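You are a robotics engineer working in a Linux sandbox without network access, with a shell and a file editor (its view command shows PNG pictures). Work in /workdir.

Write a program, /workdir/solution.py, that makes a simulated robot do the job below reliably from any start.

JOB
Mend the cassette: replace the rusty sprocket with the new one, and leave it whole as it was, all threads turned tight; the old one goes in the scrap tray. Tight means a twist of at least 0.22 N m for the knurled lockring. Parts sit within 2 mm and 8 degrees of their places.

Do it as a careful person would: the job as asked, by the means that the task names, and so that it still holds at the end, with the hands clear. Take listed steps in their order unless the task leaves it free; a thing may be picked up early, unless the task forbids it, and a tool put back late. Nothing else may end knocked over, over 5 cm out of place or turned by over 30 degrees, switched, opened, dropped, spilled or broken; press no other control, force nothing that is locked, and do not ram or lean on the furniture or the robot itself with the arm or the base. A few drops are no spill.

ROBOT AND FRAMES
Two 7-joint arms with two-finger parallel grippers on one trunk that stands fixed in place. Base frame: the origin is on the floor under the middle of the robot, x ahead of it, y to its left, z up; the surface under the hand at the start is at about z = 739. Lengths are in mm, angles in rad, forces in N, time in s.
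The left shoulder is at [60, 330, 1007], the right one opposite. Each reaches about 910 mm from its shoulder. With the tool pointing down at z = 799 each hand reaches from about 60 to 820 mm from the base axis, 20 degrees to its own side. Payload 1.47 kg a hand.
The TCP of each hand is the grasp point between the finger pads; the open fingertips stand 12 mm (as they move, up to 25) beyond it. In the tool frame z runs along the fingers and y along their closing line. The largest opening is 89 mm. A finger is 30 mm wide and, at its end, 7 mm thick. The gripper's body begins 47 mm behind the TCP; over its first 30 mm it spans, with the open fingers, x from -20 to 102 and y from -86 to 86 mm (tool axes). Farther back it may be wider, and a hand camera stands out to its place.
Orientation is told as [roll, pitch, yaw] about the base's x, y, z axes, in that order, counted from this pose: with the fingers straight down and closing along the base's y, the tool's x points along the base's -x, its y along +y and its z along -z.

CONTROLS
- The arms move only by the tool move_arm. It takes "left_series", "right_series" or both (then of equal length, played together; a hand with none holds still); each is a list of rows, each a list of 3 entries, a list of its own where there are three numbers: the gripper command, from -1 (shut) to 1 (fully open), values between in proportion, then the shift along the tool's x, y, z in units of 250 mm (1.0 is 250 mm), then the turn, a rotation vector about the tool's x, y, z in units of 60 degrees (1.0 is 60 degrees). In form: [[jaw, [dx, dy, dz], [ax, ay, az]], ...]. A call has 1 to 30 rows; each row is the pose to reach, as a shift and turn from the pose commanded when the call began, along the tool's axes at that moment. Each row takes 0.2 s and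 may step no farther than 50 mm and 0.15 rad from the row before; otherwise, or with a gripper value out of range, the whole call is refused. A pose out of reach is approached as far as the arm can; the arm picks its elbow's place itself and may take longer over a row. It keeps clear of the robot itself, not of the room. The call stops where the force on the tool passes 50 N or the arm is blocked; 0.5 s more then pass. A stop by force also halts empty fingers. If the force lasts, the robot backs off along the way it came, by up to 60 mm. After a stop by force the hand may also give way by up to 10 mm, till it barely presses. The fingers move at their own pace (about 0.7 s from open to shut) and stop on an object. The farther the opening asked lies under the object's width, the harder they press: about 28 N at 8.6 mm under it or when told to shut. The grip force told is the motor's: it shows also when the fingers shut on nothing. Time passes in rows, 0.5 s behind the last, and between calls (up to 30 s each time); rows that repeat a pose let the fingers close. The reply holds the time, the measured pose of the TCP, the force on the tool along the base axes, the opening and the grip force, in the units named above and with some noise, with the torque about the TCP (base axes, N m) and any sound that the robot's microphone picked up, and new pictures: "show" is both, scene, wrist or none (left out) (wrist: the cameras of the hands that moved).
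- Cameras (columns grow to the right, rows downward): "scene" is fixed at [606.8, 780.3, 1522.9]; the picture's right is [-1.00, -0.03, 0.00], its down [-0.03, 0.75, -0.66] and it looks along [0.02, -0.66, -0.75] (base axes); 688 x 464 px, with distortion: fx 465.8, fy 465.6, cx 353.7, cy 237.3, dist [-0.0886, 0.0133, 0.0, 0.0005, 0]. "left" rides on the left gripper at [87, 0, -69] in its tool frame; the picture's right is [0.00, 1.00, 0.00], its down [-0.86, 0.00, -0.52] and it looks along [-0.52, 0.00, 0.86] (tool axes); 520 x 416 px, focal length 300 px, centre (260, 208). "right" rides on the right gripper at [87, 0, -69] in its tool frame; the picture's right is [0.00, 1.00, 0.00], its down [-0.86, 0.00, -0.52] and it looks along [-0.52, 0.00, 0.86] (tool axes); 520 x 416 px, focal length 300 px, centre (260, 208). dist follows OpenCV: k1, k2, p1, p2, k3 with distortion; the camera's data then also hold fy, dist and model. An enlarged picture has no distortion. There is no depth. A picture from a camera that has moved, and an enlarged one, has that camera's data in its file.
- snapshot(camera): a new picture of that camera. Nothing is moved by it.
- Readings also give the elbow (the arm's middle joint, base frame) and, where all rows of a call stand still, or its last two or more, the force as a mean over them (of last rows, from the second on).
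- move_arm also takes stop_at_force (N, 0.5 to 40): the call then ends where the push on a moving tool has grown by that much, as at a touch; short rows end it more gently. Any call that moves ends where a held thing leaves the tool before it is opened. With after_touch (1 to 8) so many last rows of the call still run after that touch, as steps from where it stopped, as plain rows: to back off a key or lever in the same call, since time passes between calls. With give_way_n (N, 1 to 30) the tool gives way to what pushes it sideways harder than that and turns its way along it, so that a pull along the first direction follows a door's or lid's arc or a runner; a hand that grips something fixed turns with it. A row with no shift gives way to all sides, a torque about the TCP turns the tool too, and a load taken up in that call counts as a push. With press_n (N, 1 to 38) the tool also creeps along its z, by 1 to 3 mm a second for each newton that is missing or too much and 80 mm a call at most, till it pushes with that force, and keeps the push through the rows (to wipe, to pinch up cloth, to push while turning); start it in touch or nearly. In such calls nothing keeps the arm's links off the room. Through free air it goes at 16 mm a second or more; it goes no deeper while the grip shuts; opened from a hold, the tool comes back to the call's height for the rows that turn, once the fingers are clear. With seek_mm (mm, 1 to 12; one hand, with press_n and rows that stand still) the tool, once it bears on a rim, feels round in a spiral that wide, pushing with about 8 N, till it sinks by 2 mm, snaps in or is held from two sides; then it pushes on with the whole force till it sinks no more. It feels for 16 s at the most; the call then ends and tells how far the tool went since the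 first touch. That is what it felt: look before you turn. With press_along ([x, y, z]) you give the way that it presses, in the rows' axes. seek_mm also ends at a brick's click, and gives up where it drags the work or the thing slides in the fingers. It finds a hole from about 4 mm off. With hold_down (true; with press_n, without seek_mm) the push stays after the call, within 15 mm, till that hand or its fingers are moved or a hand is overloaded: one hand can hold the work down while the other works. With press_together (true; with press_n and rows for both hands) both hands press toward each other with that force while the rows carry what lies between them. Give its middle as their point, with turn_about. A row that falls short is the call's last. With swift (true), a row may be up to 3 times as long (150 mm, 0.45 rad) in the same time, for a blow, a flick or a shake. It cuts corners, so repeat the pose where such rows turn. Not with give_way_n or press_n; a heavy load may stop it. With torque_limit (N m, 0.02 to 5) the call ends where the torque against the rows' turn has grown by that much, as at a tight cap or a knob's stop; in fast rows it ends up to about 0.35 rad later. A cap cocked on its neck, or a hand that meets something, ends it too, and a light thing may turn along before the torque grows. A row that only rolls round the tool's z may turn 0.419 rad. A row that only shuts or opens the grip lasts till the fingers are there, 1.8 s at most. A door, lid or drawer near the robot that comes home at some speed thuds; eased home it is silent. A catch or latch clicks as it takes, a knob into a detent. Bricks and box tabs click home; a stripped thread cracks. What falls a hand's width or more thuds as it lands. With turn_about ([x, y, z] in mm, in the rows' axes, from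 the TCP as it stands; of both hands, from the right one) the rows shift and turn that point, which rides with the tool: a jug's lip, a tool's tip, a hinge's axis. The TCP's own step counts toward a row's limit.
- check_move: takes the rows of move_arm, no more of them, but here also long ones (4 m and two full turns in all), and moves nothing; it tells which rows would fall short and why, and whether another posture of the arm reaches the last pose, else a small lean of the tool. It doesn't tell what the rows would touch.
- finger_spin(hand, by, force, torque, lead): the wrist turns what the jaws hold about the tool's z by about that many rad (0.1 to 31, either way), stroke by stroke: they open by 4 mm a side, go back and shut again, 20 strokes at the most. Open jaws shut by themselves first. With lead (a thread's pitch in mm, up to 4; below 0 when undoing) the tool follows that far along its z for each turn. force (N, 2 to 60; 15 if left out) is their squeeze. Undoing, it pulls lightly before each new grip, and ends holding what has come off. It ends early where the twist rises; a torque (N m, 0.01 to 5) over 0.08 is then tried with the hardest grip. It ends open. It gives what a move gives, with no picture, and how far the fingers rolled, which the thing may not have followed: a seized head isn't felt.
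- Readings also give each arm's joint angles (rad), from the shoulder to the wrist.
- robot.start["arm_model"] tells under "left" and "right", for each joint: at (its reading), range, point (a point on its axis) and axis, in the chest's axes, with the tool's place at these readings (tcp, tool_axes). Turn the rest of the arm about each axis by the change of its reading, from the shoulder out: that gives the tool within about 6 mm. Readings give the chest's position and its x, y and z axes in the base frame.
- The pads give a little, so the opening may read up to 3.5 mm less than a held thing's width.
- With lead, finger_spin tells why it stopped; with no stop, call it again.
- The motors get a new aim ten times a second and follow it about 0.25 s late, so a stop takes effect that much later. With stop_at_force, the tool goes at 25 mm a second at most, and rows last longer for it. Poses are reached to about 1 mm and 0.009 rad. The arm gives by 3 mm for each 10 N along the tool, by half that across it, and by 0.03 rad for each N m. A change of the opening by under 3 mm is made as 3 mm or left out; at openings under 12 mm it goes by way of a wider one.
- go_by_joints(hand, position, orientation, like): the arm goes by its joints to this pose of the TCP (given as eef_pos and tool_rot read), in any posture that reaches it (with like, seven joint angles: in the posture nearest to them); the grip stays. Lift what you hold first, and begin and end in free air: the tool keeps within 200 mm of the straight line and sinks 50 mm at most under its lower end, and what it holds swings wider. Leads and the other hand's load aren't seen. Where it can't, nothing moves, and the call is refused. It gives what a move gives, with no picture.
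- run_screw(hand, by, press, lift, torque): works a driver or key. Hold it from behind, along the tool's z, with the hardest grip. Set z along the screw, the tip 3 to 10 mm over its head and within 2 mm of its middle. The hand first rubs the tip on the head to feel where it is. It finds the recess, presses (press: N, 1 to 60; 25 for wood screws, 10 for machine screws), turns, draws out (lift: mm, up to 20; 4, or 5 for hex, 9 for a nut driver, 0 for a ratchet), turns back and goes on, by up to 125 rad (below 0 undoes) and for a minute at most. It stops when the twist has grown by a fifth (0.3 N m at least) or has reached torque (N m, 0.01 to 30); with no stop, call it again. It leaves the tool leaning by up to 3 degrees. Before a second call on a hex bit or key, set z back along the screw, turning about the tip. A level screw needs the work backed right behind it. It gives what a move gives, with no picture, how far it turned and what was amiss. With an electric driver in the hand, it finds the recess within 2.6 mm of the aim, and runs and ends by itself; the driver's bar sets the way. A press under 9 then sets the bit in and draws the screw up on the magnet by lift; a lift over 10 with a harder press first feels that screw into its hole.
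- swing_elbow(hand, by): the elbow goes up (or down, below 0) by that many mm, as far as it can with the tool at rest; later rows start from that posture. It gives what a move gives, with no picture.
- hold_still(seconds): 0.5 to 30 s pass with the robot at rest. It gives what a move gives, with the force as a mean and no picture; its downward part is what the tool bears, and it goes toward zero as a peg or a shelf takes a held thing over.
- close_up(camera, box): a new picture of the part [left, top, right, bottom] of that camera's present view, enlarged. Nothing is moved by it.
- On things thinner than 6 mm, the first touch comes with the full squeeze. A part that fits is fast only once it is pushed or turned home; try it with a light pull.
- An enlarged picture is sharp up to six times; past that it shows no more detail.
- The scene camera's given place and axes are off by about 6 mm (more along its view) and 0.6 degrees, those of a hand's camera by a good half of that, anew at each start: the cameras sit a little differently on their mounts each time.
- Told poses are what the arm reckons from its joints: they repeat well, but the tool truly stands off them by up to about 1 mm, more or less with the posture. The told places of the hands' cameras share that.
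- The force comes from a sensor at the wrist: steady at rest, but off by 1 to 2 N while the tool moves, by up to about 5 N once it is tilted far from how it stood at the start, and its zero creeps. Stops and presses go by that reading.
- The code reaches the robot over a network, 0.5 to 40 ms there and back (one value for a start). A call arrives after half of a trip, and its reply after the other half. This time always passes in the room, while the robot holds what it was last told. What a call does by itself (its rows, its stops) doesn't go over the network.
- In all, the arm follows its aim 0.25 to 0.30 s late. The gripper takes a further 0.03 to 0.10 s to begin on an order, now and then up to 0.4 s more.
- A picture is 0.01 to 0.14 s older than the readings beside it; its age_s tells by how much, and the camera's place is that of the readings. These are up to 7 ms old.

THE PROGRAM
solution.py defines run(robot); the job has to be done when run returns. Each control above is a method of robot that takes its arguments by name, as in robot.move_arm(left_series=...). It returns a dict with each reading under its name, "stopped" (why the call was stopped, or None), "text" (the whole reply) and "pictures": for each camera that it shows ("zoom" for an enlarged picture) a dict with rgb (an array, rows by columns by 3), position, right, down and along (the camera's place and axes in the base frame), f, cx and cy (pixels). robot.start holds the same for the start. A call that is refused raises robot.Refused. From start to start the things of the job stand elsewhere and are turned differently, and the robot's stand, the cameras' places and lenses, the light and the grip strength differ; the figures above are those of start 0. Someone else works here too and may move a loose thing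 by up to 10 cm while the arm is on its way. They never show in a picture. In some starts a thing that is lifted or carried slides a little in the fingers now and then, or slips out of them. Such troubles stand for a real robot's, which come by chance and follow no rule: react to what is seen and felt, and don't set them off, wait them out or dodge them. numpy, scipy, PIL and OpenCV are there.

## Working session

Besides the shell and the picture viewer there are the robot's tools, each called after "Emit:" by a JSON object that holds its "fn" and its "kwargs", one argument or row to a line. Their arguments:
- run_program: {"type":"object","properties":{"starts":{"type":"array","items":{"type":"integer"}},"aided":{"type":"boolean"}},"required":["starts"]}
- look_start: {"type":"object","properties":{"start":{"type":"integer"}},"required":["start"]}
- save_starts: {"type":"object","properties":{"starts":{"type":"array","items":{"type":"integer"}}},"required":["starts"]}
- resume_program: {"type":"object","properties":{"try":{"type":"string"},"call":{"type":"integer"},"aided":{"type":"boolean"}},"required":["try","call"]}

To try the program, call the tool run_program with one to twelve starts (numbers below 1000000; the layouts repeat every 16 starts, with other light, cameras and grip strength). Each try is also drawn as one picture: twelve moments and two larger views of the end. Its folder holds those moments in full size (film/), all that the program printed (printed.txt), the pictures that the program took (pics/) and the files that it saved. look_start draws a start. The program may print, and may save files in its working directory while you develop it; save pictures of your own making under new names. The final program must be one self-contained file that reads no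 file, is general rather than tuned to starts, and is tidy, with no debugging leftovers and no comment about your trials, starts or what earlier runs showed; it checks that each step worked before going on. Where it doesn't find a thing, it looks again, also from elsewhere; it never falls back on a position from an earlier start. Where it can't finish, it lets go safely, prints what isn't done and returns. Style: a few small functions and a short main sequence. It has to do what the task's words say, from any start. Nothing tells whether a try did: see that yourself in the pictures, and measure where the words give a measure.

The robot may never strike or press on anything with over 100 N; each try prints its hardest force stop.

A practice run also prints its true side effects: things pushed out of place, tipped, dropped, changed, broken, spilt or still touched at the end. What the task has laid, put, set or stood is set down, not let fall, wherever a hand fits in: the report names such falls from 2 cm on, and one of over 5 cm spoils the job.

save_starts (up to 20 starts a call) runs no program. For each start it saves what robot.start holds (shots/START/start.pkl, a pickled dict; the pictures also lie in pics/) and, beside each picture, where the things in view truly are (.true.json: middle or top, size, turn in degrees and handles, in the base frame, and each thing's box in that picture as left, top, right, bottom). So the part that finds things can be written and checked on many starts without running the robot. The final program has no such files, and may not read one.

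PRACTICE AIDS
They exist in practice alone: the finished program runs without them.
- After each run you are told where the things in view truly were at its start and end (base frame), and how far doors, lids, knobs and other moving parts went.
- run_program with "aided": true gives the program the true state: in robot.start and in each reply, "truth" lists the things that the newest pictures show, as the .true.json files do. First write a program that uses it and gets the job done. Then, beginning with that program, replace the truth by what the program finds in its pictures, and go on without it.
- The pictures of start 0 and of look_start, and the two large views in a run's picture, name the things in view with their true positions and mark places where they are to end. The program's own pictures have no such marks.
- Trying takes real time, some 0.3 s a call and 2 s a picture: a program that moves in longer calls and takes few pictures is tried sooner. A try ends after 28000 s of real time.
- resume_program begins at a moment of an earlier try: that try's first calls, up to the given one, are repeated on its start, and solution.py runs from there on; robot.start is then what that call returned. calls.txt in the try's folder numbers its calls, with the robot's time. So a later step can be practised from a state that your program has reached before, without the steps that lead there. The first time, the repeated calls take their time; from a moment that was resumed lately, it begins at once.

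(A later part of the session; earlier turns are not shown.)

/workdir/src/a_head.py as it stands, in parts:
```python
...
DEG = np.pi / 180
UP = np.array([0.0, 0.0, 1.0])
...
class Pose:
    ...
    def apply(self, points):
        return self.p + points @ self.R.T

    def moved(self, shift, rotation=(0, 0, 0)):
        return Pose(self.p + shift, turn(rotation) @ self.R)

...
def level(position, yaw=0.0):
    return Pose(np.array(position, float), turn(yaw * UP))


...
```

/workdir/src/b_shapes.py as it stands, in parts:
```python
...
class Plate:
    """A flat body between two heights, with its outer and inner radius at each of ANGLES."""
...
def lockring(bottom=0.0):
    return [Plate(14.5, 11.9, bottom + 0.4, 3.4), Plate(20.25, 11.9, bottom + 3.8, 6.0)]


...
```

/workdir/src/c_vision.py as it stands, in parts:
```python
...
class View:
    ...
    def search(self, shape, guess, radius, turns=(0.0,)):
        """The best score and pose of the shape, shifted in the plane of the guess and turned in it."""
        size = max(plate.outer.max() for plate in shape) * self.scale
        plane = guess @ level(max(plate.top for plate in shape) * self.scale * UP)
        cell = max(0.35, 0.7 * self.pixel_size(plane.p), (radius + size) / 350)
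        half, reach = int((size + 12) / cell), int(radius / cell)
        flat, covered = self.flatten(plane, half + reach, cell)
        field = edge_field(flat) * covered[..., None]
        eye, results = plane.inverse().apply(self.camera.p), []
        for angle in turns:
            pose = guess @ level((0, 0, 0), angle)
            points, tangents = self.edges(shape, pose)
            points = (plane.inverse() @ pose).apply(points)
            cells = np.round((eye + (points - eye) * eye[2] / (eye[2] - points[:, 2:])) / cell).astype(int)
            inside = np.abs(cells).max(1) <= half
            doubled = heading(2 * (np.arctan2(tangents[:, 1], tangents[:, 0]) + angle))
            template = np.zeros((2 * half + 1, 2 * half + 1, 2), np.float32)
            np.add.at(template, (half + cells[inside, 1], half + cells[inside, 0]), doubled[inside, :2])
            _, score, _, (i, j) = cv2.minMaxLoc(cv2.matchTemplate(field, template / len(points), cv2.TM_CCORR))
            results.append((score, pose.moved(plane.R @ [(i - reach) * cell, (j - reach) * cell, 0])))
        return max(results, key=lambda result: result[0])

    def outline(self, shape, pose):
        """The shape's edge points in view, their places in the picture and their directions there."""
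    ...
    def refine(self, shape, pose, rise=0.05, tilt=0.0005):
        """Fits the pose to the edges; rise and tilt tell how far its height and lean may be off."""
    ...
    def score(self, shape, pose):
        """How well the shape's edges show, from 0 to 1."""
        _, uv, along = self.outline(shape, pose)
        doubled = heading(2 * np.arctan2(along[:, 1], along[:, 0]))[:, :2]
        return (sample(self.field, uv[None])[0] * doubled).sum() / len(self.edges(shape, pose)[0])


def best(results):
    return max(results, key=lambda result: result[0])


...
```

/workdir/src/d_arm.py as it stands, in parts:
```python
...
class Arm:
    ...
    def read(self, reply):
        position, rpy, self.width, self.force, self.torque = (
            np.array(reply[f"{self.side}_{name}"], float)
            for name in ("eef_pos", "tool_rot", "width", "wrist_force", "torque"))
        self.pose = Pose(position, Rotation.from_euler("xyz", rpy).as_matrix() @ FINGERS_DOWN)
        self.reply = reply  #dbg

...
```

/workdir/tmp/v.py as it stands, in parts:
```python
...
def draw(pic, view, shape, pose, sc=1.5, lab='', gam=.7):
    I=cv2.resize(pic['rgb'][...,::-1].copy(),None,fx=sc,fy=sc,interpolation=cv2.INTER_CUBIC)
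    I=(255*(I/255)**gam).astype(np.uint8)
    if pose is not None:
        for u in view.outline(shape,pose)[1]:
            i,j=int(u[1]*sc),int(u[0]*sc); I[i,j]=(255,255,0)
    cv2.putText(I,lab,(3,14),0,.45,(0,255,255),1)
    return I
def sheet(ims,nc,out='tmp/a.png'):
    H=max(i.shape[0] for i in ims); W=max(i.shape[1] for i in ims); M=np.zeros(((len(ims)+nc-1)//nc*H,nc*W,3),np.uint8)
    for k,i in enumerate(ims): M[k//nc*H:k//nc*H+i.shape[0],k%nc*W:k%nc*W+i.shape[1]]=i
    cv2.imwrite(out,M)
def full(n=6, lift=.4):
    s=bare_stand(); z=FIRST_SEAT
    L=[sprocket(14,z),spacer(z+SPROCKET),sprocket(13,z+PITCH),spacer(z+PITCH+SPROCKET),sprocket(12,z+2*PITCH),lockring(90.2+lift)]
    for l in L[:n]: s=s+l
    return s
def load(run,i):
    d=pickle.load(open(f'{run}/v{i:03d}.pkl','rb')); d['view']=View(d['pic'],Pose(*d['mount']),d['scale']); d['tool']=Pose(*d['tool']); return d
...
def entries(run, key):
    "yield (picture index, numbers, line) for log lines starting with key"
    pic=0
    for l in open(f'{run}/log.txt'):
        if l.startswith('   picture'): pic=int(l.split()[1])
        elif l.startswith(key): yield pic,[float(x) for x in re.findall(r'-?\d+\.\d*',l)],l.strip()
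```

```bash
cd /workdir && for s in 0 1 3 4 12; do echo "== $s"; grep -h '^gap\|^proud\|^tight\|^levered\|^unscrewed\|released rusty\|^held new\|^held rusty' runs/024_start$s/log.txt | cut -c1-120; done; grep -h '^held' runs/024_start*/log.txt | python3 -c "
import sys,re
for l in sys.stdin:
    v=[float(x) for x in re.findall(r'-?\d+\.\d*',l)]
    if max(map(abs,v[4:7]))>1.3 or max(map(abs,v[7:10]))>1.2: print(l.strip())
"
```

```text
== 0
unscrewed 2
released rusty sprocket [658.44 -83.15 745.38] 6.74
levered -0.6 [-3.1  -1.02 12.52]
held new sprocket 0.75 [ 0.07  0.07 16.44] [ 0.01  0.72 -0.41] [-0.84 -0.3  -0.06]
gap new sprocket 0.6 [0.09 0.19 2.54] -0.42
proud new sprocket 0.09
gap lower spacer 0.6 [ 0.17  0.25 -0.28] 55.48
gap 13 tooth sprocket 0.6 [0.28 0.07 0.01] 0.17
proud 13 tooth sprocket 0.15
gap upper spacer 0.6 [ 0.18  0.29 -0.35] -79.09
gap 12 tooth sprocket 0.6 [ 0.12  0.05 -0.46] 0.13
proud 12 tooth sprocket 0.06
gap lockring 0.6 [-0.2  -0.2   3.64] 55.74
gap lockring 1.1 [-0.2  -0.18  3.65] 55.74
tight 3 2 0.32 -0.02
proud lockring 0.08
== 1
unscrewed 2
released rusty sprocket [ 639.36 -165.66  739.52] 9.21
levered -0.3 [-3.08 -0.79 12.68]
held new sprocket 0.72 [-0.24  0.59 16.21] [-0.44  0.74 -0.27] [ 0.34  0.04 -0.02]
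gap new sprocket 0.6 [ 0.47 -0.18 13.65] 0.12
gap new sprocket 1.1 [ 0.44 -0.12 13.55] -0.06
gap new sprocket 1.7 [ 0.43 -0.11 13.55] 0.17
proud new sprocket -0.01
gap lower spacer 0.6 [0.68 0.22 9.56] 8.84
gap lower spacer 1.1 [0.76 0.1  9.57] 8.56
gap lower spacer 1.7 [ 0.63 -0.18  9.37] 8.73
gap 13 tooth sprocket 0.6 [-0.2   0.19  6.6 ] 0.38
gap 13 tooth sprocket 1.1 [-0.22  0.49 -0.81] 0.14
proud 13 tooth sprocket 0.65
gap upper spacer 0.6 [-0.54  0.37 -0.73] 9.29
gap 12 tooth sprocket 0.6 [-0.07  0.06  3.89] -0.24
gap 12 tooth sprocket 1.1 [0.17 0.13 3.49] -0.36
gap 12 tooth sprocket 1.7 [-0.07  0.22 -0.61] -0.24
proud 12 tooth sprocket -0.09
gap lockring 0.6 [-0.01 -0.49  3.71] 53.99
gap lockring 1.1 [-0.35  0.11  2.51] 54.11
tight 2 1 0.38 0.02
proud lockring 0.09
== 3
unscrewed 3
released rusty sprocket [ 669.78 -109.01  742.79] 8.1
levered 0.0 [-5.43  0.01 11.01]
held new sprocket 0.75 [-0.54 -0.11 16.25] [-0.09 -0.07 -0.36] [-0.17 -0.14  0.06]
gap new sprocket 0.6 [ 0.15 -0.1   1.96] 0.09
proud new sprocket 0.27
gap lower spacer 0.6 [-0.21 -0.37  0.92] 11.12
gap 13 tooth sprocket 0.6 [ 0.2  -0.2   1.12] -0.11
proud 13 tooth sprocket 0.32
gap upper spacer 0.6 [ 0.23 -0.42  0.74] 11.3
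gap 12 tooth sprocket 0.6 [0.07 0.03 0.76] -0.09
gap 12 tooth sprocket 1.1 [ 0.11 -0.02  0.56] -0.2
proud 12 tooth sprocket 0.37
gap lockring 0.6 [ 0.68 -0.33  4.42] 101.19
gap lockring 1.1 [ 0.94 -0.61  4.32] 101.02
gap lockring 1.7 [ 1.18 -0.97  3.92] 101.13
tight 7 19 0.01 0.0
== 4
unscrewed 2
released rusty sprocket [628.29 -43.67 737.95] 5.66
levered -2.3 [-4.63 -0.97 13.53]
levered -0.7 [ 2.77  0.43 12.13]
held new sprocket 0.67 [-0.17  0.09 16.59] [-0.17  0.9  -0.42] [ 3.31  0.81 -0.25]
gap new sprocket 0.6 [0.2  0.07 3.09] -0.24
proud new sprocket 0.04
gap lower spacer 0.6 [-0.03 -0.09  0.26] 125.83
gap 13 tooth sprocket 0.6 [0.03 0.06 0.19] -0.06
proud 13 tooth sprocket 0.02
gap upper spacer 0.6 [-0.25  0.02  4.64] -144.62
gap upper spacer 1.1 [-0.1  -0.    0.14] -145.02
gap 12 tooth sprocket 0.6 [ 0.09  0.42 -0.13] -0.3
proud 12 tooth sprocket 0.05
gap lockring 0.6 [ 0.04 -0.22  2.39] 58.08
tight 2 1 0.34 0.03
proud lockring -0.11
== 12
unscrewed 3
released rusty sprocket [678.41 -75.52 739.63] 7.6
levered -2.5 [-4.92 -0.39 12.51]
levered -0.4 [ 3.38  0.11 11.31]
held new sprocket 0.75 [-0.11 -0.57 14.5 ] [-0.16 -0.36 -2.81] [ 0.34  1.12 -0.03]
gap new sprocket 0.6 [ 0.23 -0.33  4.65] -0.28
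proud new sprocket 0.04
gap lower spacer 0.6 [0.46 0.24 0.57] -6.14
gap 13 tooth sprocket 0.6 [ 0.28 -0.37  0.57] -0.03
proud 13 tooth sprocket -0.05
gap upper spacer 0.6 [0.44 0.16 5.2 ] -6.29
gap upper spacer 1.1 [ 0.29 -0.2   0.7 ] -6.69
gap 12 tooth sprocket 0.6 [ 0.15 -0.06  3.63] 0.02
gap 12 tooth sprocket 1.1 [ 0.11 -0.03  0.23] -0.09
proud 12 tooth sprocket -0.09
gap lockring 0.6 [-0.12 -0.26  3.37] 38.88
tight 3 1 0.36 0.02
proud lockring -0.15
held lower spacer 0.32 [ 3.38  3.93 20.36] [ 4.03  3.99 -0.5 ] [ 0.11  1.9  -0.  ]
held lower spacer 0.42 [-1.35  2.73 19.42] [-0.69  2.79 -1.44] [-1.47 18.19  0.22]
held lockring 0.53 [-0.24  0.48 28.95] [-0.27  1.43  0.18] [0.58 0.18 0.  ]
held new sprocket 0.75 [-0.11 -0.57 14.5 ] [-0.16 -0.36 -2.81] [ 0.34  1.12 -0.03]
held lower spacer 0.89 [-0.8  -0.22 23.69] [-1.33 -0.58 -0.58] [-0.14 -0.2  -0.  ]
held new sprocket 0.67 [-0.17  0.09 16.59] [-0.17  0.9  -0.42] [ 3.31  0.81 -0.25]
```

```bash
cd /workdir && n=$(grep -n 'held new' runs/024_start1/log.txt | head -1 | cut -d: -f1); sed -n "$((n-3)),$((n+18))p" runs/024_start1/log.txt | cut -c1-170;  n=$(grep -n 'gap lower' runs/024_start1/log.txt | head -1 | cut -d: -f1); sed -n "$((n-9)),$((n+9))p" runs/024_start1/log.txt | cut -c1-170; grep -h 'calibrated\|^stand' runs/024_start1/log.txt | cut -c1-120; n=$(grep -n 'gap lockring' runs/024_start1/log.txt | head -1 | cut -d: -f1); sed -n "$((n)),\$p" runs/024_start1/log.txt | cut -c1-190
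```

```text
   picture 37
stand 0.53 0.52 [693.82  75.33 730.3 ] -98.73
   picture 38
held new sprocket 0.72 [-0.24  0.59 16.21] [-0.44  0.74 -0.27] [ 0.34  0.04 -0.02]
      t=362.5 [693.4  74.8 843.9] yaw=58.8 w=58.0 [ 0.1  0.1 -0.5] Tz=-0.01 [ 0.2  0.9 -1.6]  
      t=363.4 [695.   75.4 843.9] yaw=58.8 w=58.0 [ 0.3 -0.1 -0.8] Tz=0.0 [ 0.2  0.9 -1.6]  
      t=364.4 [694.7  74.6 843. ] yaw=58.6 w=58.0 [ 0.2  0.1 -0.5] Tz=0.0 [ 0.2  0.9 -1.6]  
      t=365.4 [693.8  75.3 843.2] yaw=58.6 w=58.0 [ 0.2 -0.1 -0.6] Tz=-0.01 [ 0.2  0.9 -1.6]  
      t=366.3 [693.9  75.2 843.1] yaw=58.6 w=58.0 [ 0.1 -0.1 -0.7] Tz=0.0 [ 0.2  0.9 -1.6]  
      t=367.2 [694.6  74.6 844.3] yaw=59.1 w=58.0 [ 0.1 -0.2 -0.6] Tz=0.0 [ 0.2  0.9 -1.6]  
      t=368.2 [694.5  74.7 842.9] yaw=59.1 w=58.0 [ 0.2 -0.3 -0.7] Tz=0.0 [ 0.2  0.9 -1.6]  
      t=370.1 [694.7  74.6 840.5] yaw=58.8 w=58.0 [ 0.1 -0.1 -0.1] Tz=0.0 [ 0.2  0.9 -1.6] {'stop_at_force': 4} stopped in row 7 : F
gap new sprocket 0.6 [ 0.47 -0.18 13.65] 0.12
      t=374.4 [694.6  74.6 840.4] yaw=58.7 w=58.0 [-2.3  1.1  5.4] Tz=0.0 [ 0.2  0.9 -1.6] {'press_n': 5} 
gap new sprocket 1.1 [ 0.44 -0.12 13.55] -0.06
      t=378.8 [694.6  74.6 840.4] yaw=58.9 w=58.0 [-2.5  0.9  5.3] Tz=-0.01 [ 0.2  0.9 -1.6] {'press_n': 5} 
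gap new sprocket 1.7 [ 0.43 -0.11 13.55] 0.17
      t=383.1 [694.3  75.5 828.6] yaw=58.9 w=58.0 [-0.1  2.8  2. ] Tz=0.0 [ 0.2  0.9 -1.6] {'press_n': 5} 
released new sprocket [693.92  76.   812.39] 82.09
      t=384.1 [693.7  74.7 827.6] yaw=58.9 w=67.3 [ 0.1 -0.3 -0.4] Tz=0.0 [ 0.2  0.9 -1.6]  
      t=385.0 [694.1  74.5 850.2] yaw=58.9 w=67.3 [ 0.3 -0.1 -0.1] Tz=-0.01 [ 0.2  0.9 -1.6]  
      t=386.2 [693.8  74.8 851.2] yaw=58.9 w=39.1 [ 0.1 -0.2 -0.5] Tz=0.0 [ 0.2  0.9 -1.6]  
   picture 40
stand 0.56 0.56 [693.22  75.14 730.3 ] -98.72
   picture 41
held lower spacer 0.88 [-0.06  0.74 24.72] [ 0.05 -0.17 -0.24] [ 0.5  -0.15 -0.  ]
      t=411.8 [694.5  75.7 851.6] yaw=90.0 w=40.1 [ 0.1 -0.1 -0.7] Tz=0.0 [ 0.2  0.9 -1.1]  
      t=412.7 [693.8  74.6 851.7] yaw=90.0 w=40.1 [ 0.1 -0.2 -0.6] Tz=0.0 [ 0.2  0.9 -1.1]  
      t=413.6 [693.8  74.7 851.7] yaw=90.0 w=40.1 [ 0.1 -0.1 -0.5] Tz=0.0 [ 0.2  0.9 -1.1]  
      t=414.6 [694.2  75.4 852. ] yaw=90.0 w=40.1 [ 0.  -0.2 -0.7] Tz=0.0 [ 0.2  0.9 -1.1]  
      t=416.9 [694.6  75.3 846.6] yaw=90.0 w=40.1 [ 0.  -0.1  0. ] Tz=0.0 [ 0.2  0.9 -1.1] {'stop_at_force': 4} stopped in row 9 : F
gap lower spacer 0.6 [0.68 0.22 9.56] 8.84
      t=421.3 [694.7  75.3 846.6] yaw=89.7 w=40.1 [-2.3  0.4  5.1] Tz=-0.01 [ 0.2  0.9 -1.1] {'press_n': 5} 
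gap lower spacer 1.1 [0.76 0.1  9.57] 8.56
      t=425.6 [694.6  75.  846.4] yaw=89.9 w=40.1 [-2.3  0.   5.2] Tz=0.02 [ 0.2  0.9 -1.1] {'press_n': 5} 
gap lower spacer 1.7 [ 0.63 -0.18  9.37] 8.73
      t=430.0 [693.9  75.7 836.4] yaw=89.9 w=40.1 [-5.1  2.2  3.8] Tz=-0.01 [ 0.2  0.9 -1.1] {'press_n': 5} 
released lower spacer [693.21  75.66 811.68] 81.37
      t=431.4 [693.8  75.6 836.4] yaw=89.9 w=49.2 [ 0.1 -0.1 -0.4] Tz=0.0 [ 0.2  0.9 -1.1]  
STATE 10 13 tooth sprocket mount t=431.4
      t=433.0 [693.4  75.6 869.9] yaw=90.0 w=88.7 [ 0.1 -0.2 -0.6] Tz=-0.01 [ 0.2  0.9 -1.1]  
stand 0.52 0.55 [699.83  76.44 721.4 ] -98.61
stand 0.41 0.35 [690.81  78.75 723.03] -98.87
stand 0.42 0.34 [691.61  70.01 722.61] -98.81
stand 0.5 0.33 [693.14  79.21 722.48] -99.56
calibrated [ 0.75 -4.24  0.75 -0.69 -2.14 -1.97 -0.06  0.19  0.11] 0.46 96.7
calibrated [-0.03 -0.03 -0.01 -0.76 -1.41 -6.14 -0.06  0.19  0.11] 0.43 98.38
stand 0.56 0.57 [693.31  75.35 730.31] -98.77
stand 0.58 0.58 [693.15  75.37 730.29] -98.78
stand 0.63 0.62 [693.48  75.28 730.29] -98.79
stand 0.6 0.6 [693.27  75.16 730.3 ] -98.79
stand 0.62 0.62 [693.52  75.48 730.29] -98.81
stand 0.59 0.59 [693.32  75.08 730.29] -98.79
stand 0.59 0.59 [693.35  75.25 730.29] -98.77
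stand 0.53 0.52 [693.82  75.33 730.3 ] -98.73
stand 0.56 0.56 [693.22  75.14 730.3 ] -98.72
stand 0.54 0.53 [693.31  75.15 730.29] -98.78
stand 0.53 0.54 [693.13  75.04 730.3 ] -99.21
stand 0.52 0.53 [693.34  75.16 730.3 ] -99.24
stand 0.52 0.52 [693.41  75.17 730.3 ] -99.24
gap lockring 0.6 [-0.01 -0.49  3.71] 53.99
      t=567.7 [693.6  74.9 850.6] yaw=90.1 w=38.8 [-3.   1.3  5.1] Tz=-0.03 [ 0.2  0.9 -1.1] {'press_n': 5} 
gap lockring 1.1 [-0.35  0.11  2.51] 54.11
      t=568.4 [693.6  74.9 850.6] yaw=90.1 w=38.8 [-3.6  1.7  6.2] Tz=-0.03 [ 0.2  0.9 -1.1]  
      t=570.0 [693.8  74.8 850.4] yaw=50.3 w=38.8 [-5.   1.7  6.1] Tz=0.03 [ 0.2  0.9 -1.7] {'torque_limit': 0.15} 
      t=571.5 [693.9  74.7 850.3] yaw=10.1 w=38.8 [-4.   1.4  6.4] Tz=0.03 [ 0.1  1.  -2.4] {'torque_limit': 0.15} 
      t=573.3 [693.9  74.7 850.3] yaw=10.0 w=47.1 [-0.1 -0.3  0. ] Tz=-0.01 [ 0.1  1.  -2.4]  
      t=575.5 [693.9  74.9 845.8] yaw=167.7 w=47.1 [ 0.2 -0.4 -0.4] Tz=0.0 [0.4 0.9 0.2]  
      t=577.4 [694.2  75.3 845.4] yaw=-34.8 w=47.1 [-0.2 -0.2  0.2] Tz=-0.01 [0.6 0.9 2.8]  
      t=578.6 [693.9  75.1 846.7] yaw=-35.1 w=47.1 [ 0.  -0.2  0. ] Tz=-0.01 [0.6 0.9 2.8]  
      t=579.5 [693.5  75.  850.1] yaw=-35.1 w=47.1 [ 0.  -0.1 -0.2] Tz=-0.01 [0.6 0.9 2.8]  
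      t=581.0 [693.3  74.8 850. ] yaw=-35.0 w=40.1 [ 0.1 -0.2 -0.2] Tz=0.03 [0.6 0.9 2.8]  
      t=581.8 [693.3  74.8 850. ] yaw=-35.0 w=40.1 [-0.5  0.   1.8] Tz=0.03 [0.6 0.9 2.8]  
      t=585.1 [693.7  74.6 849.6] yaw=167.4 w=40.1 [ 3.  -1.2  1.8] Tz=0.01 [0.4 0.9 0.2] {'torque_limit': 0.12} 
      t=588.5 [693.5  74.8 849.1] yaw=9.8 w=40.1 [0.3 0.1 2.6] Tz=0.02 [ 0.1  1.  -2.4] {'torque_limit': 0.12} 
      t=589.4 [693.4  74.7 848.1] yaw=9.8 w=46.7 [ 0.  -0.1 -0.2] Tz=-0.02 [ 0.1  1.  -2.4]  
      t=591.4 [693.9  75.3 848.3] yaw=167.8 w=47.1 [ 0.1 -0.1 -0.2] Tz=-0.01 [0.4 0.9 0.2]  
      t=593.3 [693.6  75.6 848.3] yaw=-34.7 w=47.1 [ 0.1 -0.1 -0.2] Tz=-0.01 [0.6 0.9 2.8]  
      t=594.5 [693.6  75.2 845.6] yaw=-34.9 w=46.7 [ 0.1  0.  -0.1] Tz=0.0 [0.6 0.9 2.8]  
      t=595.4 [693.6  75.3 848.4] yaw=-34.9 w=46.7 [ 0.1 -0.3 -0.3] Tz=-0.01 [0.6 0.9 2.8]  
      t=596.4 [693.4  75.3 849.9] yaw=-34.9 w=47.1 [ 0.1 -0.1 -0.1] Tz=-0.01 [0.6 0.9 2.8]  
      t=597.3 [693.4  74.8 850.5] yaw=-35.4 w=38.8 [-0.1 -0.2  1.6] Tz=-0.02 [0.6 0.9 2.8]  
      t=598.1 [693.4  74.8 850.5] yaw=-35.4 w=38.8 [-0.8  0.3  3.5] Tz=-0.03 [0.6 0.9 2.8]  
      t=601.4 [693.7  74.6 850. ] yaw=167.5 w=38.8 [-0.1  0.7  2.5] Tz=0.02 [0.4 0.9 0.2] {'torque_limit': 0.12} 
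      t=604.8 [693.3  74.6 849.6] yaw=9.6 w=38.8 [0.1 0.1 2.8] Tz=0.02 [ 0.1  1.  -2.4] {'torque_limit': 0.12} 
      t=606.2 [693.3  74.7 848.5] yaw=9.6 w=47.1 [-0.1  0.   0. ] Tz=-0.01 [ 0.1  1.  -2.4]  
      t=608.2 [693.5  75.  848.1] yaw=167.6 w=47.1 [-0.1 -0.2  0.1] Tz=-0.01 [0.4 0.9 0.2]  
      t=610.1 [693.7  74.7 848.7] yaw=-34.7 w=47.1 [-0.1 -0.2  0. ] Tz=-0.01 [0.6 0.9 2.8]  
      t=611.3 [693.9  74.6 845. ] yaw=-35.0 w=47.1 [ 0.  -0.4  0. ] Tz=-0.01 [0.6 0.9 2.8]  
      t=612.2 [693.4  75.2 847.6] yaw=-35.0 w=47.1 [ 0.1 -0.2 -0.1] Tz=-0.01 [0.6 0.9 2.8]  
      t=613.2 [693.4  75.3 848.4] yaw=-35.0 w=47.1 [ 0.   0.  -0.1] Tz=-0.01 [0.6 0.9 2.8]  
      t=614.7 [693.2  75.1 848.5] yaw=-35.0 w=40.1 [-1.5 -1.9 -0.2] Tz=0.01 [0.6 0.9 2.8]  
      t=615.4 [693.2  75.1 848.5] yaw=-35.1 w=40.1 [-2.1 -1.7  1.1] Tz=-0.01 [0.6 0.9 2.8]  
      t=619.2 [693.8  74.8 848.1] yaw=167.4 w=40.1 [ 2.5 -1.7  1.5] Tz=0.02 [0.3 0.9 0.2] {'torque_limit': 0.12} 
      t=622.7 [693.4  74.6 848.1] yaw=13.4 w=40.1 [ 0.7 -1.2  1. ] Tz=-0.17 [ 0.1  0.9 -2.3] {'torque_limit': 0.12} stopped in row 14 : the torque grew by the amount asked
      t=623.7 [693.3  74.7 847.9] yaw=13.4 w=46.7 [-0.1 -0.3 -0.1] Tz=-0.01 [ 0.1  0.9 -2.3]  
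      t=624.8 [693.3  75.  847.5] yaw=81.4 w=46.7 [ 0.2  0.  -0.2] Tz=0.0 [ 0.2  0.9 -1.2]  
      t=626.0 [693.5  75.2 847.7] yaw=148.7 w=46.7 [ 0.1 -0.2 -0.1] Tz=-0.02 [ 0.3  0.9 -0.1]  
      t=627.1 [693.4  74.9 847.8] yaw=148.4 w=46.7 [0.2 0.  0. ] Tz=-0.01 [ 0.3  0.9 -0.1]  
      t=628.6 [693.4  74.8 847.8] yaw=148.4 w=38.8 [ 0.3 -0.1  0.1] Tz=0.02 [ 0.3  0.9 -0.1]  
      t=630.6 [693.4  74.8 847.8] yaw=136.2 w=38.8 [ 0.6 -0.8 -0.1] Tz=0.27 [ 0.3  0.9 -0.3]  
      t=631.9 [693.4  74.8 847.8] yaw=133.5 w=38.8 [ 0.8 -0.3 -0.1] Tz=0.4 [ 0.3  0.9 -0.4]  
tight 2 1 0.38 0.02
released lockring [693.57  75.26 819.14] 88.84
      t=632.9 [693.4  74.8 847.8] yaw=132.5 w=48.1 [ 0.1 -0.1 -0.1] Tz=-0.01 [ 0.3  0.9 -0.4]  
      t=634.0 [693.2  74.9 870.1] yaw=132.5 w=48.1 [ 0.2  0.1 -0.1] Tz=-0.01 [ 0.3  0.9 -0.4]  
      t=635.1 [693.6  76.  856.4] yaw=132.5 w=25.3 [0.  0.3 0. ] Tz=0.0 [ 0.3  0.9 -0.4]  
      t=636.1 [693.   75.  856.4] yaw=132.5 w=25.3 [ 0.1  0.1 -0.3] Tz=0.0 [ 0.3  0.9 -0.4]  
      t=637.9 [693.2  74.8 854. ] yaw=132.5 w=25.3 [-0.1  0.2  0.8] Tz=0.0 [ 0.3  0.9 -0.4] {'stop_at_force': 3} stopped in row 6 : F
      t=639.1 [693.5  74.7 853.9] yaw=132.5 w=25.3 [-2.1  0.8  3.7] Tz=0.0 [ 0.3  0.9 -0.4]  
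   felt 829.06 [-2.1  0.8  3.7]
proud lockring 0.09
      t=639.9 [693.   75.2 874.9] yaw=132.5 w=25.3 [-0.4 -0.1 -0.2] Tz=0.01 [ 0.3  0.9 -0.4]  
      t=642.1 [593.9 125.5 972.4] yaw=90.0 w=25.3 [0.5 0.  0.1] Tz=-0.04 [-0.2  0.3 -1.5]  
      t=643.2 [594.  125.4 972.3] yaw=89.9 w=25.3 [0.1 0.  0. ] Tz=-0.02 [-0.2  0.3 -1.5]  
   picture 54
```

```bash
cd /workdir && for s in 0 3 4 12; do grep -h -m7 'calibrated\|^stand\|find_stand' runs/024_start$s/log.txt | cut -c1-120; done; cat > tmp/t1.py <<'E'
exec(open('/workdir/tmp/v.py').read())
run='runs/024_start1'; ims=[]
sh=full(6,0.1)
for pic,v,l in list(entries(run,'stand'))[:4]:
    d=load(run,pic); print(l); pose=level(v[2:5],v[5]*DEG)
    ims.append(draw(d['pic'],d['view'],sh,pose,1.2,l[:20]))
    for rise in range(-12,13,4):
        s,p=d['view'].search(sh,pose.moved(rise*UP),25,(-.04,0,.04)); p=d['view'].refine(sh,p,rise=30)
        print('   ',rise,round(s,2),round(d['view'].score(sh,p),2),p.p,round(p.yaw/DEG,2))
sheet(ims,2)
E
python3 tmp/t1.py
```

```text
find_stand 0.65 [0.39 0.45 0.57] [744.55 101.58 722.43] -100.88
stand 0.44 0.52 [736.47 102.41 728.61] -100.75
stand 0.53 0.58 [736.5  107.17 729.16] -100.86
stand 0.48 0.55 [732.3  104.53 729.01] -100.8
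stand 0.5 0.56 [737.42 105.69 728.89] -100.83
calibrated [-2.76 -0.89  0.03  2.79  1.8   1.38 -0.13 -0.08 -0.05] 0.31 95.93
calibrated [-0.05  0.02 -0.    2.77  1.46  3.14 -0.13 -0.08 -0.05] 0.31 95.23
find_stand 0.71 [0.42 0.45 0.59] [692.57  66.59 736.63] -101.05
stand 0.45 0.51 [685.9   65.18 734.8 ] -101.16
stand 0.47 0.56 [691.58  69.7  735.3 ] -100.93
stand 0.45 0.53 [685.02  72.52 735.15] -100.98
stand 0.46 0.42 [690.94  67.73 734.33] -100.85
calibrated [-3.5   1.51 -0.19  3.46  1.19  1.86 -0.14  0.04  0.04] 0.34 99.85
calibrated [ 0.01 -0.01 -0.    3.44  0.87  3.42 -0.15  0.04  0.04] 0.34 99.19
find_stand 0.93 [0.34 0.44 0.55] [635.53 168.42 714.43] -80.75
stand 0.49 0.52 [639.76 168.78 720.09] -80.71
stand 0.45 0.35 [631.31 169.7  720.29] -80.47
stand 0.45 0.55 [634.4  161.51 720.7 ] -80.71
stand 0.47 0.38 [633.44 171.16 720.4 ] -80.6
calibrated [ 1.51 -4.58 -0.07 -0.58 -0.69 -0.41 -0.11 -0.15 -0.09] 0.37 95.07
calibrated [-0.    0.   -0.   -0.57 -0.73 -0.17 -0.11 -0.15 -0.09] 0.37 94.98
find_stand 0.87 [0.4  0.46 0.6 ] [695.68 101.8  714.14] -83.64
stand 0.43 0.35 [688.98 108.85 719.36] -83.75
stand 0.57 0.58 [688.64 109.53 720.61] -83.67
stand 0.57 0.58 [687.91 109.14 720.72] -83.65
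stand 0.53 0.55 [688.59 109.12 720.57] -83.64
calibrated [-0.3  -0.05  0.    0.75  2.61  1.89 -0.27 -0.08 -0.05] 0.31 95.26
calibrated [ 0.03 -0.02 -0.    0.78  1.32  7.96 -0.3  -0.08 -0.05] 0.33 92.85
stand 0.52 0.55 [699.83  76.44 721.4 ] -98.61
    -12 0.18 0.15 [702.22  78.2  709.14] -98.71
    -8 0.25 0.36 [701.42  77.07 716.96] -98.66
    -4 0.43 0.55 [699.99  76.47 721.14] -98.65
    0 0.55 0.55 [699.87  76.45 721.37] -98.63
    4 0.41 0.55 [699.8   76.44 721.54] -98.63
    8 0.28 0.31 [697.07  76.96 726.99] -98.65
    12 0.23 0.17 [695.19  75.5  732.82] -100.48
stand 0.41 0.35 [690.81  78.75 723.03] -98.87
    -12 0.22 0.21 [688.2   83.14 711.93] -100.9
    -8 0.3 0.33 [688.29  80.7  717.12] -99.02
    -4 0.47 0.57 [688.83  79.4  721.41] -98.61
    0 0.53 0.57 [688.82  79.37 721.49] -98.62
    4 0.36 0.36 [690.94  78.4  725.79] -98.71
    8 0.26 0.26 [692.52  77.5  729.27] -98.68
    12 0.2 0.17 [692.58  72.75 733.94] -96.62
stand 0.42 0.34 [691.61  70.01 722.61] -98.81
    -12 0.22 0.19 [691.51  66.3  710.57] -98.7
    -8 0.25 0.24 [691.82  66.61 716.07] -98.93
    -4 0.42 0.54 [691.63  68.43 721.24] -98.67
    0 0.52 0.54 [691.67  68.52 721.54] -98.69
    4 0.36 0.44 [691.89  69.02 723.75] -98.85
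    8 0.23 0.19 [692.47  71.07 729.49] -98.6
    12 0.18 0.11 [692.92  74.07 734.73] -100.37
stand 0.5 0.33 [693.14  79.21 722.48] -99.56
    -12 0.27 0.18 [692.08  84.13 708.95] -97.43
    -8 0.31 0.25 [693.31  82.65 714.28] -99.66
    -4 0.42 0.44 [693.38  81.41 719.81] -99.25
    0 0.51 0.55 [693.11  81.12 721.78] -98.68
    4 0.38 0.54 [693.12  80.92 722.21] -98.78
    8 0.29 0.31 [692.24  77.55 728.28] -99.25
    12 0.24 0.2 [692.25  74.97 733.33] -99.61
```

View /workdir/tmp/a.png

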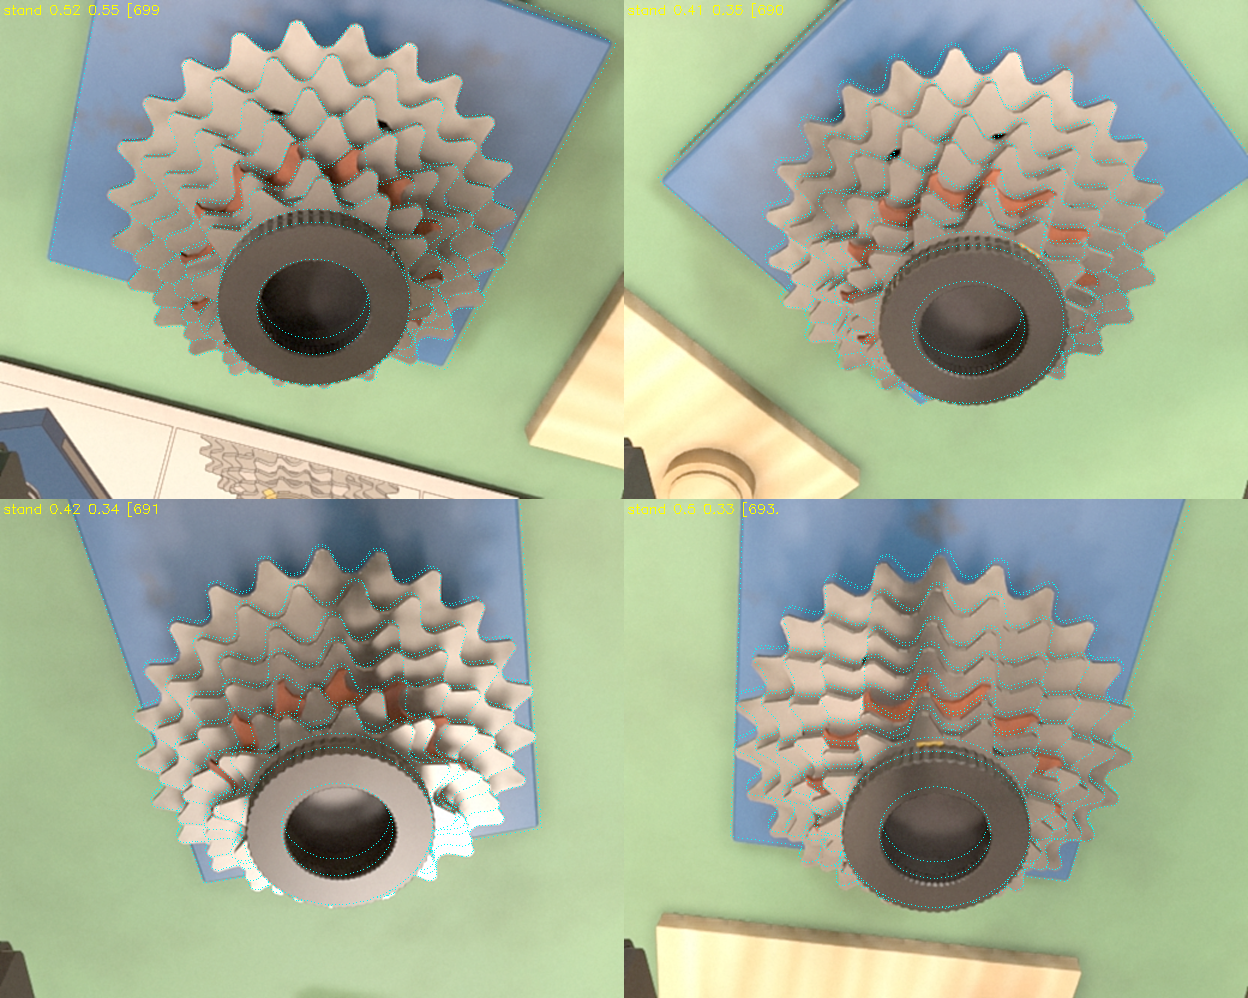

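```bash
cd /workdir && cp -r src src_bak1 && python3 - <<'E'
import re
p='src/c_vision.py'; s=open(p).read()
s=s.replace("""        return max(results, key=lambda result: result[0])

    def outline""","""        score, pose = best(results)
        if radius > 5 and np.linalg.norm(pose.p - guess.p) > 2:
            return self.search(shape, pose, 5)      # the shape looks a little different from there
        return score, pose

    def outline""")
open(p,'w').write(s)
E
cat > tmp/t2.py <<'E'
exec(open('/workdir/tmp/v.py').read())
def inv(sk=7.2,r=19.6,ri=17.3): return [Plate(20.25,11.9,0.2,6.0),Plate(r,ri,6.2,sk-6.2),Plate(14.5,11.9,6.2,3.6)]
S={'up':lockring(),'inv':[Plate(20.25,11.9,0.2,6.0),Plate(14.5,11.9,6.2,3.6)],'inv2':[Plate(20.25,11.9,0.2,7.0),Plate(14.5,11.9,7.2,2.6)],'inv3':inv(),'inv4':[Plate(20.25,17.3,0.2,6.8),Plate(14.5,11.9,0.2,9.6)]}
ims=[]
for run in sorted(glob.glob('runs/024_start*')):
  for key in ('sight lockring','held lockring'):
    for pic,v,l in entries(run,key):
        if v[0]<.45: continue
        d=load(run,pic); V=d['view']; pose=level(v[1:4]) if key[0]=='s' else level(d['tool'].apply(np.array(v[1:4])))
        out=[]
        for n,sh in S.items():
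            s,p=best(V.search(sh,pose.moved(r*UP),10) for r in (-2,0,2))
            for _ in range(2): p=V.refine(sh,p,rise=5,tilt=.15)
            out.append(f'{n} {V.score(sh,p):.2f} z{p.p[2]-pose.p[2]:+.1f} t{p.tilt/DEG:.1f}')
            if n=='inv4' and run.endswith('t3') and len(ims)<2*(1+(key[0]=='h')): ims.append(draw(d['pic'],V,sh,p,1.2))
        print(run[-7:],key[:4],pic,' | '.join(out))
sheet(ims,2)
E
python3 tmp/t2.py
```

```text
_start0 sigh 25 up 0.67 z-0.0 t1.7 | inv 0.48 z+3.0 t4.2 | inv2 0.47 z+2.1 t2.7 | inv3 0.43 z+3.5 t1.9 | inv4 0.33 z+2.9 t2.5
_start0 sigh 66 up 0.67 z-0.0 t0.1 | inv 0.44 z+3.5 t0.3 | inv2 0.44 z+1.8 t0.4 | inv3 0.37 z+3.7 t0.5 | inv4 0.31 z+2.2 t0.3
_start0 held 23 up 0.53 z+0.0 t0.2 | inv 0.35 z+3.1 t0.4 | inv2 0.33 z+1.7 t0.9 | inv3 0.30 z+3.3 t0.4 | inv4 0.25 z+2.2 t0.7
_start0 held 68 up 0.52 z-0.1 t0.2 | inv 0.34 z+3.1 t0.7 | inv2 0.31 z+1.7 t0.5 | inv3 0.30 z+3.2 t0.2 | inv4 0.27 z+2.3 t0.3
_start1 sigh 22 up 0.72 z+0.1 t1.0 | inv 0.52 z+2.8 t4.4 | inv2 0.53 z+1.5 t3.6 | inv3 0.44 z+3.5 t1.3 | inv4 0.34 z+2.9 t2.3
_start1 sigh 51 up 0.72 z+0.0 t0.4 | inv 0.47 z+3.7 t0.7 | inv2 0.46 z+2.0 t0.9 | inv3 0.40 z+4.1 t1.0 | inv4 0.36 z+2.6 t3.6
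_start1 held 20 up 0.56 z-0.1 t0.4 | inv 0.35 z+3.3 t0.6 | inv2 0.34 z+1.7 t0.6 | inv3 0.28 z+3.3 t0.4 | inv4 0.25 z+1.9 t0.4
_start1 held 53 up 0.53 z-0.0 t0.2 | inv 0.33 z+3.3 t0.1 | inv2 0.31 z+1.9 t1.0 | inv3 0.28 z+3.6 t0.9 | inv4 0.24 z+2.2 t0.9
start12 sigh 26 up 0.73 z+0.0 t1.0 | inv 0.51 z+2.7 t4.0 | inv2 0.55 z+2.1 t2.4 | inv3 0.46 z+3.2 t1.6 | inv4 0.36 z+1.7 t3.4
start12 sigh 54 up 0.69 z+0.1 t0.1 | inv 0.47 z+3.5 t0.3 | inv2 0.46 z+1.8 t0.2 | inv3 0.40 z+3.8 t0.6 | inv4 0.30 z+2.1 t0.2
start12 held 24 up 0.58 z-0.0 t0.3 | inv 0.37 z+3.2 t0.6 | inv2 0.33 z+1.9 t0.5 | inv3 0.33 z+3.6 t0.7 | inv4 0.28 z+2.0 t0.3
start12 held 56 up 0.51 z+0.0 t0.4 | inv 0.24 z+1.8 t0.3 | inv2 0.28 z+1.9 t0.5 | inv3 0.25 z+3.3 t0.3 | inv4 0.25 z+2.1 t0.3
_start3 sigh 21 up 0.74 z-0.0 t2.7 | inv 0.74 z+3.1 t0.3 | inv2 0.79 z+2.1 t1.5 | inv3 0.72 z+3.6 t0.9 | inv4 0.78 z+2.5 t0.3
_start3 sigh 24 up 0.75 z+0.1 t2.5 | inv 0.75 z+3.4 t0.3 | inv2 0.75 z+2.8 t1.3 | inv3 0.72 z+3.7 t0.5 | inv4 0.78 z+3.0 t0.1
_start3 sigh 52 up 0.58 z+0.1 t0.5 | inv 0.69 z+3.7 t0.2 | inv2 0.65 z+3.4 t0.2 | inv3 0.64 z+4.6 t0.4 | inv4 0.72 z+3.7 t0.1
_start3 held 22 up 0.55 z-0.0 t0.5 | inv 0.56 z+3.6 t0.4 | inv2 0.46 z+3.7 t0.3 | inv3 0.51 z+3.9 t0.6 | inv4 0.55 z+3.7 t0.5
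_start3 held 54 up 0.52 z-0.0 t0.2 | inv 0.52 z+3.6 t0.4 | inv2 0.41 z+3.6 t0.0 | inv3 0.46 z+3.7 t0.1 | inv4 0.47 z+3.5 t0.2
_start4 sigh 22 up 0.69 z-0.1 t0.6 | inv 0.47 z+2.5 t4.8 | inv2 0.48 z+1.3 t2.1 | inv3 0.40 z+3.1 t1.6 | inv4 0.31 z+1.6 t4.0
_start4 sigh 54 up 0.69 z+0.1 t0.1 | inv 0.48 z+3.7 t0.6 | inv2 0.44 z+2.2 t1.3 | inv3 0.37 z+4.1 t1.0 | inv4 0.32 z+2.3 t0.5
_start4 held 20 up 0.56 z+0.0 t0.4 | inv 0.34 z+3.2 t0.6 | inv2 0.31 z+1.7 t0.8 | inv3 0.27 z+3.5 t0.4 | inv4 0.25 z+1.9 t0.5
_start4 held 56 up 0.51 z+0.0 t0.3 | inv 0.28 z+3.3 t0.3 | inv2 0.26 z+1.5 t0.5 | inv3 0.24 z+3.4 t0.5 | inv4 0.24 z+1.6 t0.8
_start5 sigh 20 up 0.69 z+0.0 t0.6 | inv 0.47 z+2.9 t4.4 | inv2 0.50 z+1.5 t3.6 | inv3 0.43 z+3.6 t1.7 | inv4 0.34 z+3.0 t2.3
_start5 sigh 48 up 0.69 z+0.0 t0.1 | inv 0.47 z+3.7 t0.2 | inv2 0.46 z+1.9 t0.3 | inv3 0.38 z+4.1 t0.6 | inv4 0.33 z+2.3 t0.3
_start5 held 18 up 0.55 z-0.0 t0.4 | inv 0.35 z+3.3 t0.8 | inv2 0.30 z+1.6 t0.1 | inv3 0.31 z+3.4 t0.2 | inv4 0.25 z+2.2 t0.5
_start5 held 50 up 0.52 z+0.0 t0.4 | inv 0.23 z+3.0 t1.1 | inv2 0.29 z+2.1 t0.9 | inv3 0.27 z+3.8 t0.8 | inv4 0.25 z+2.4 t0.3
```

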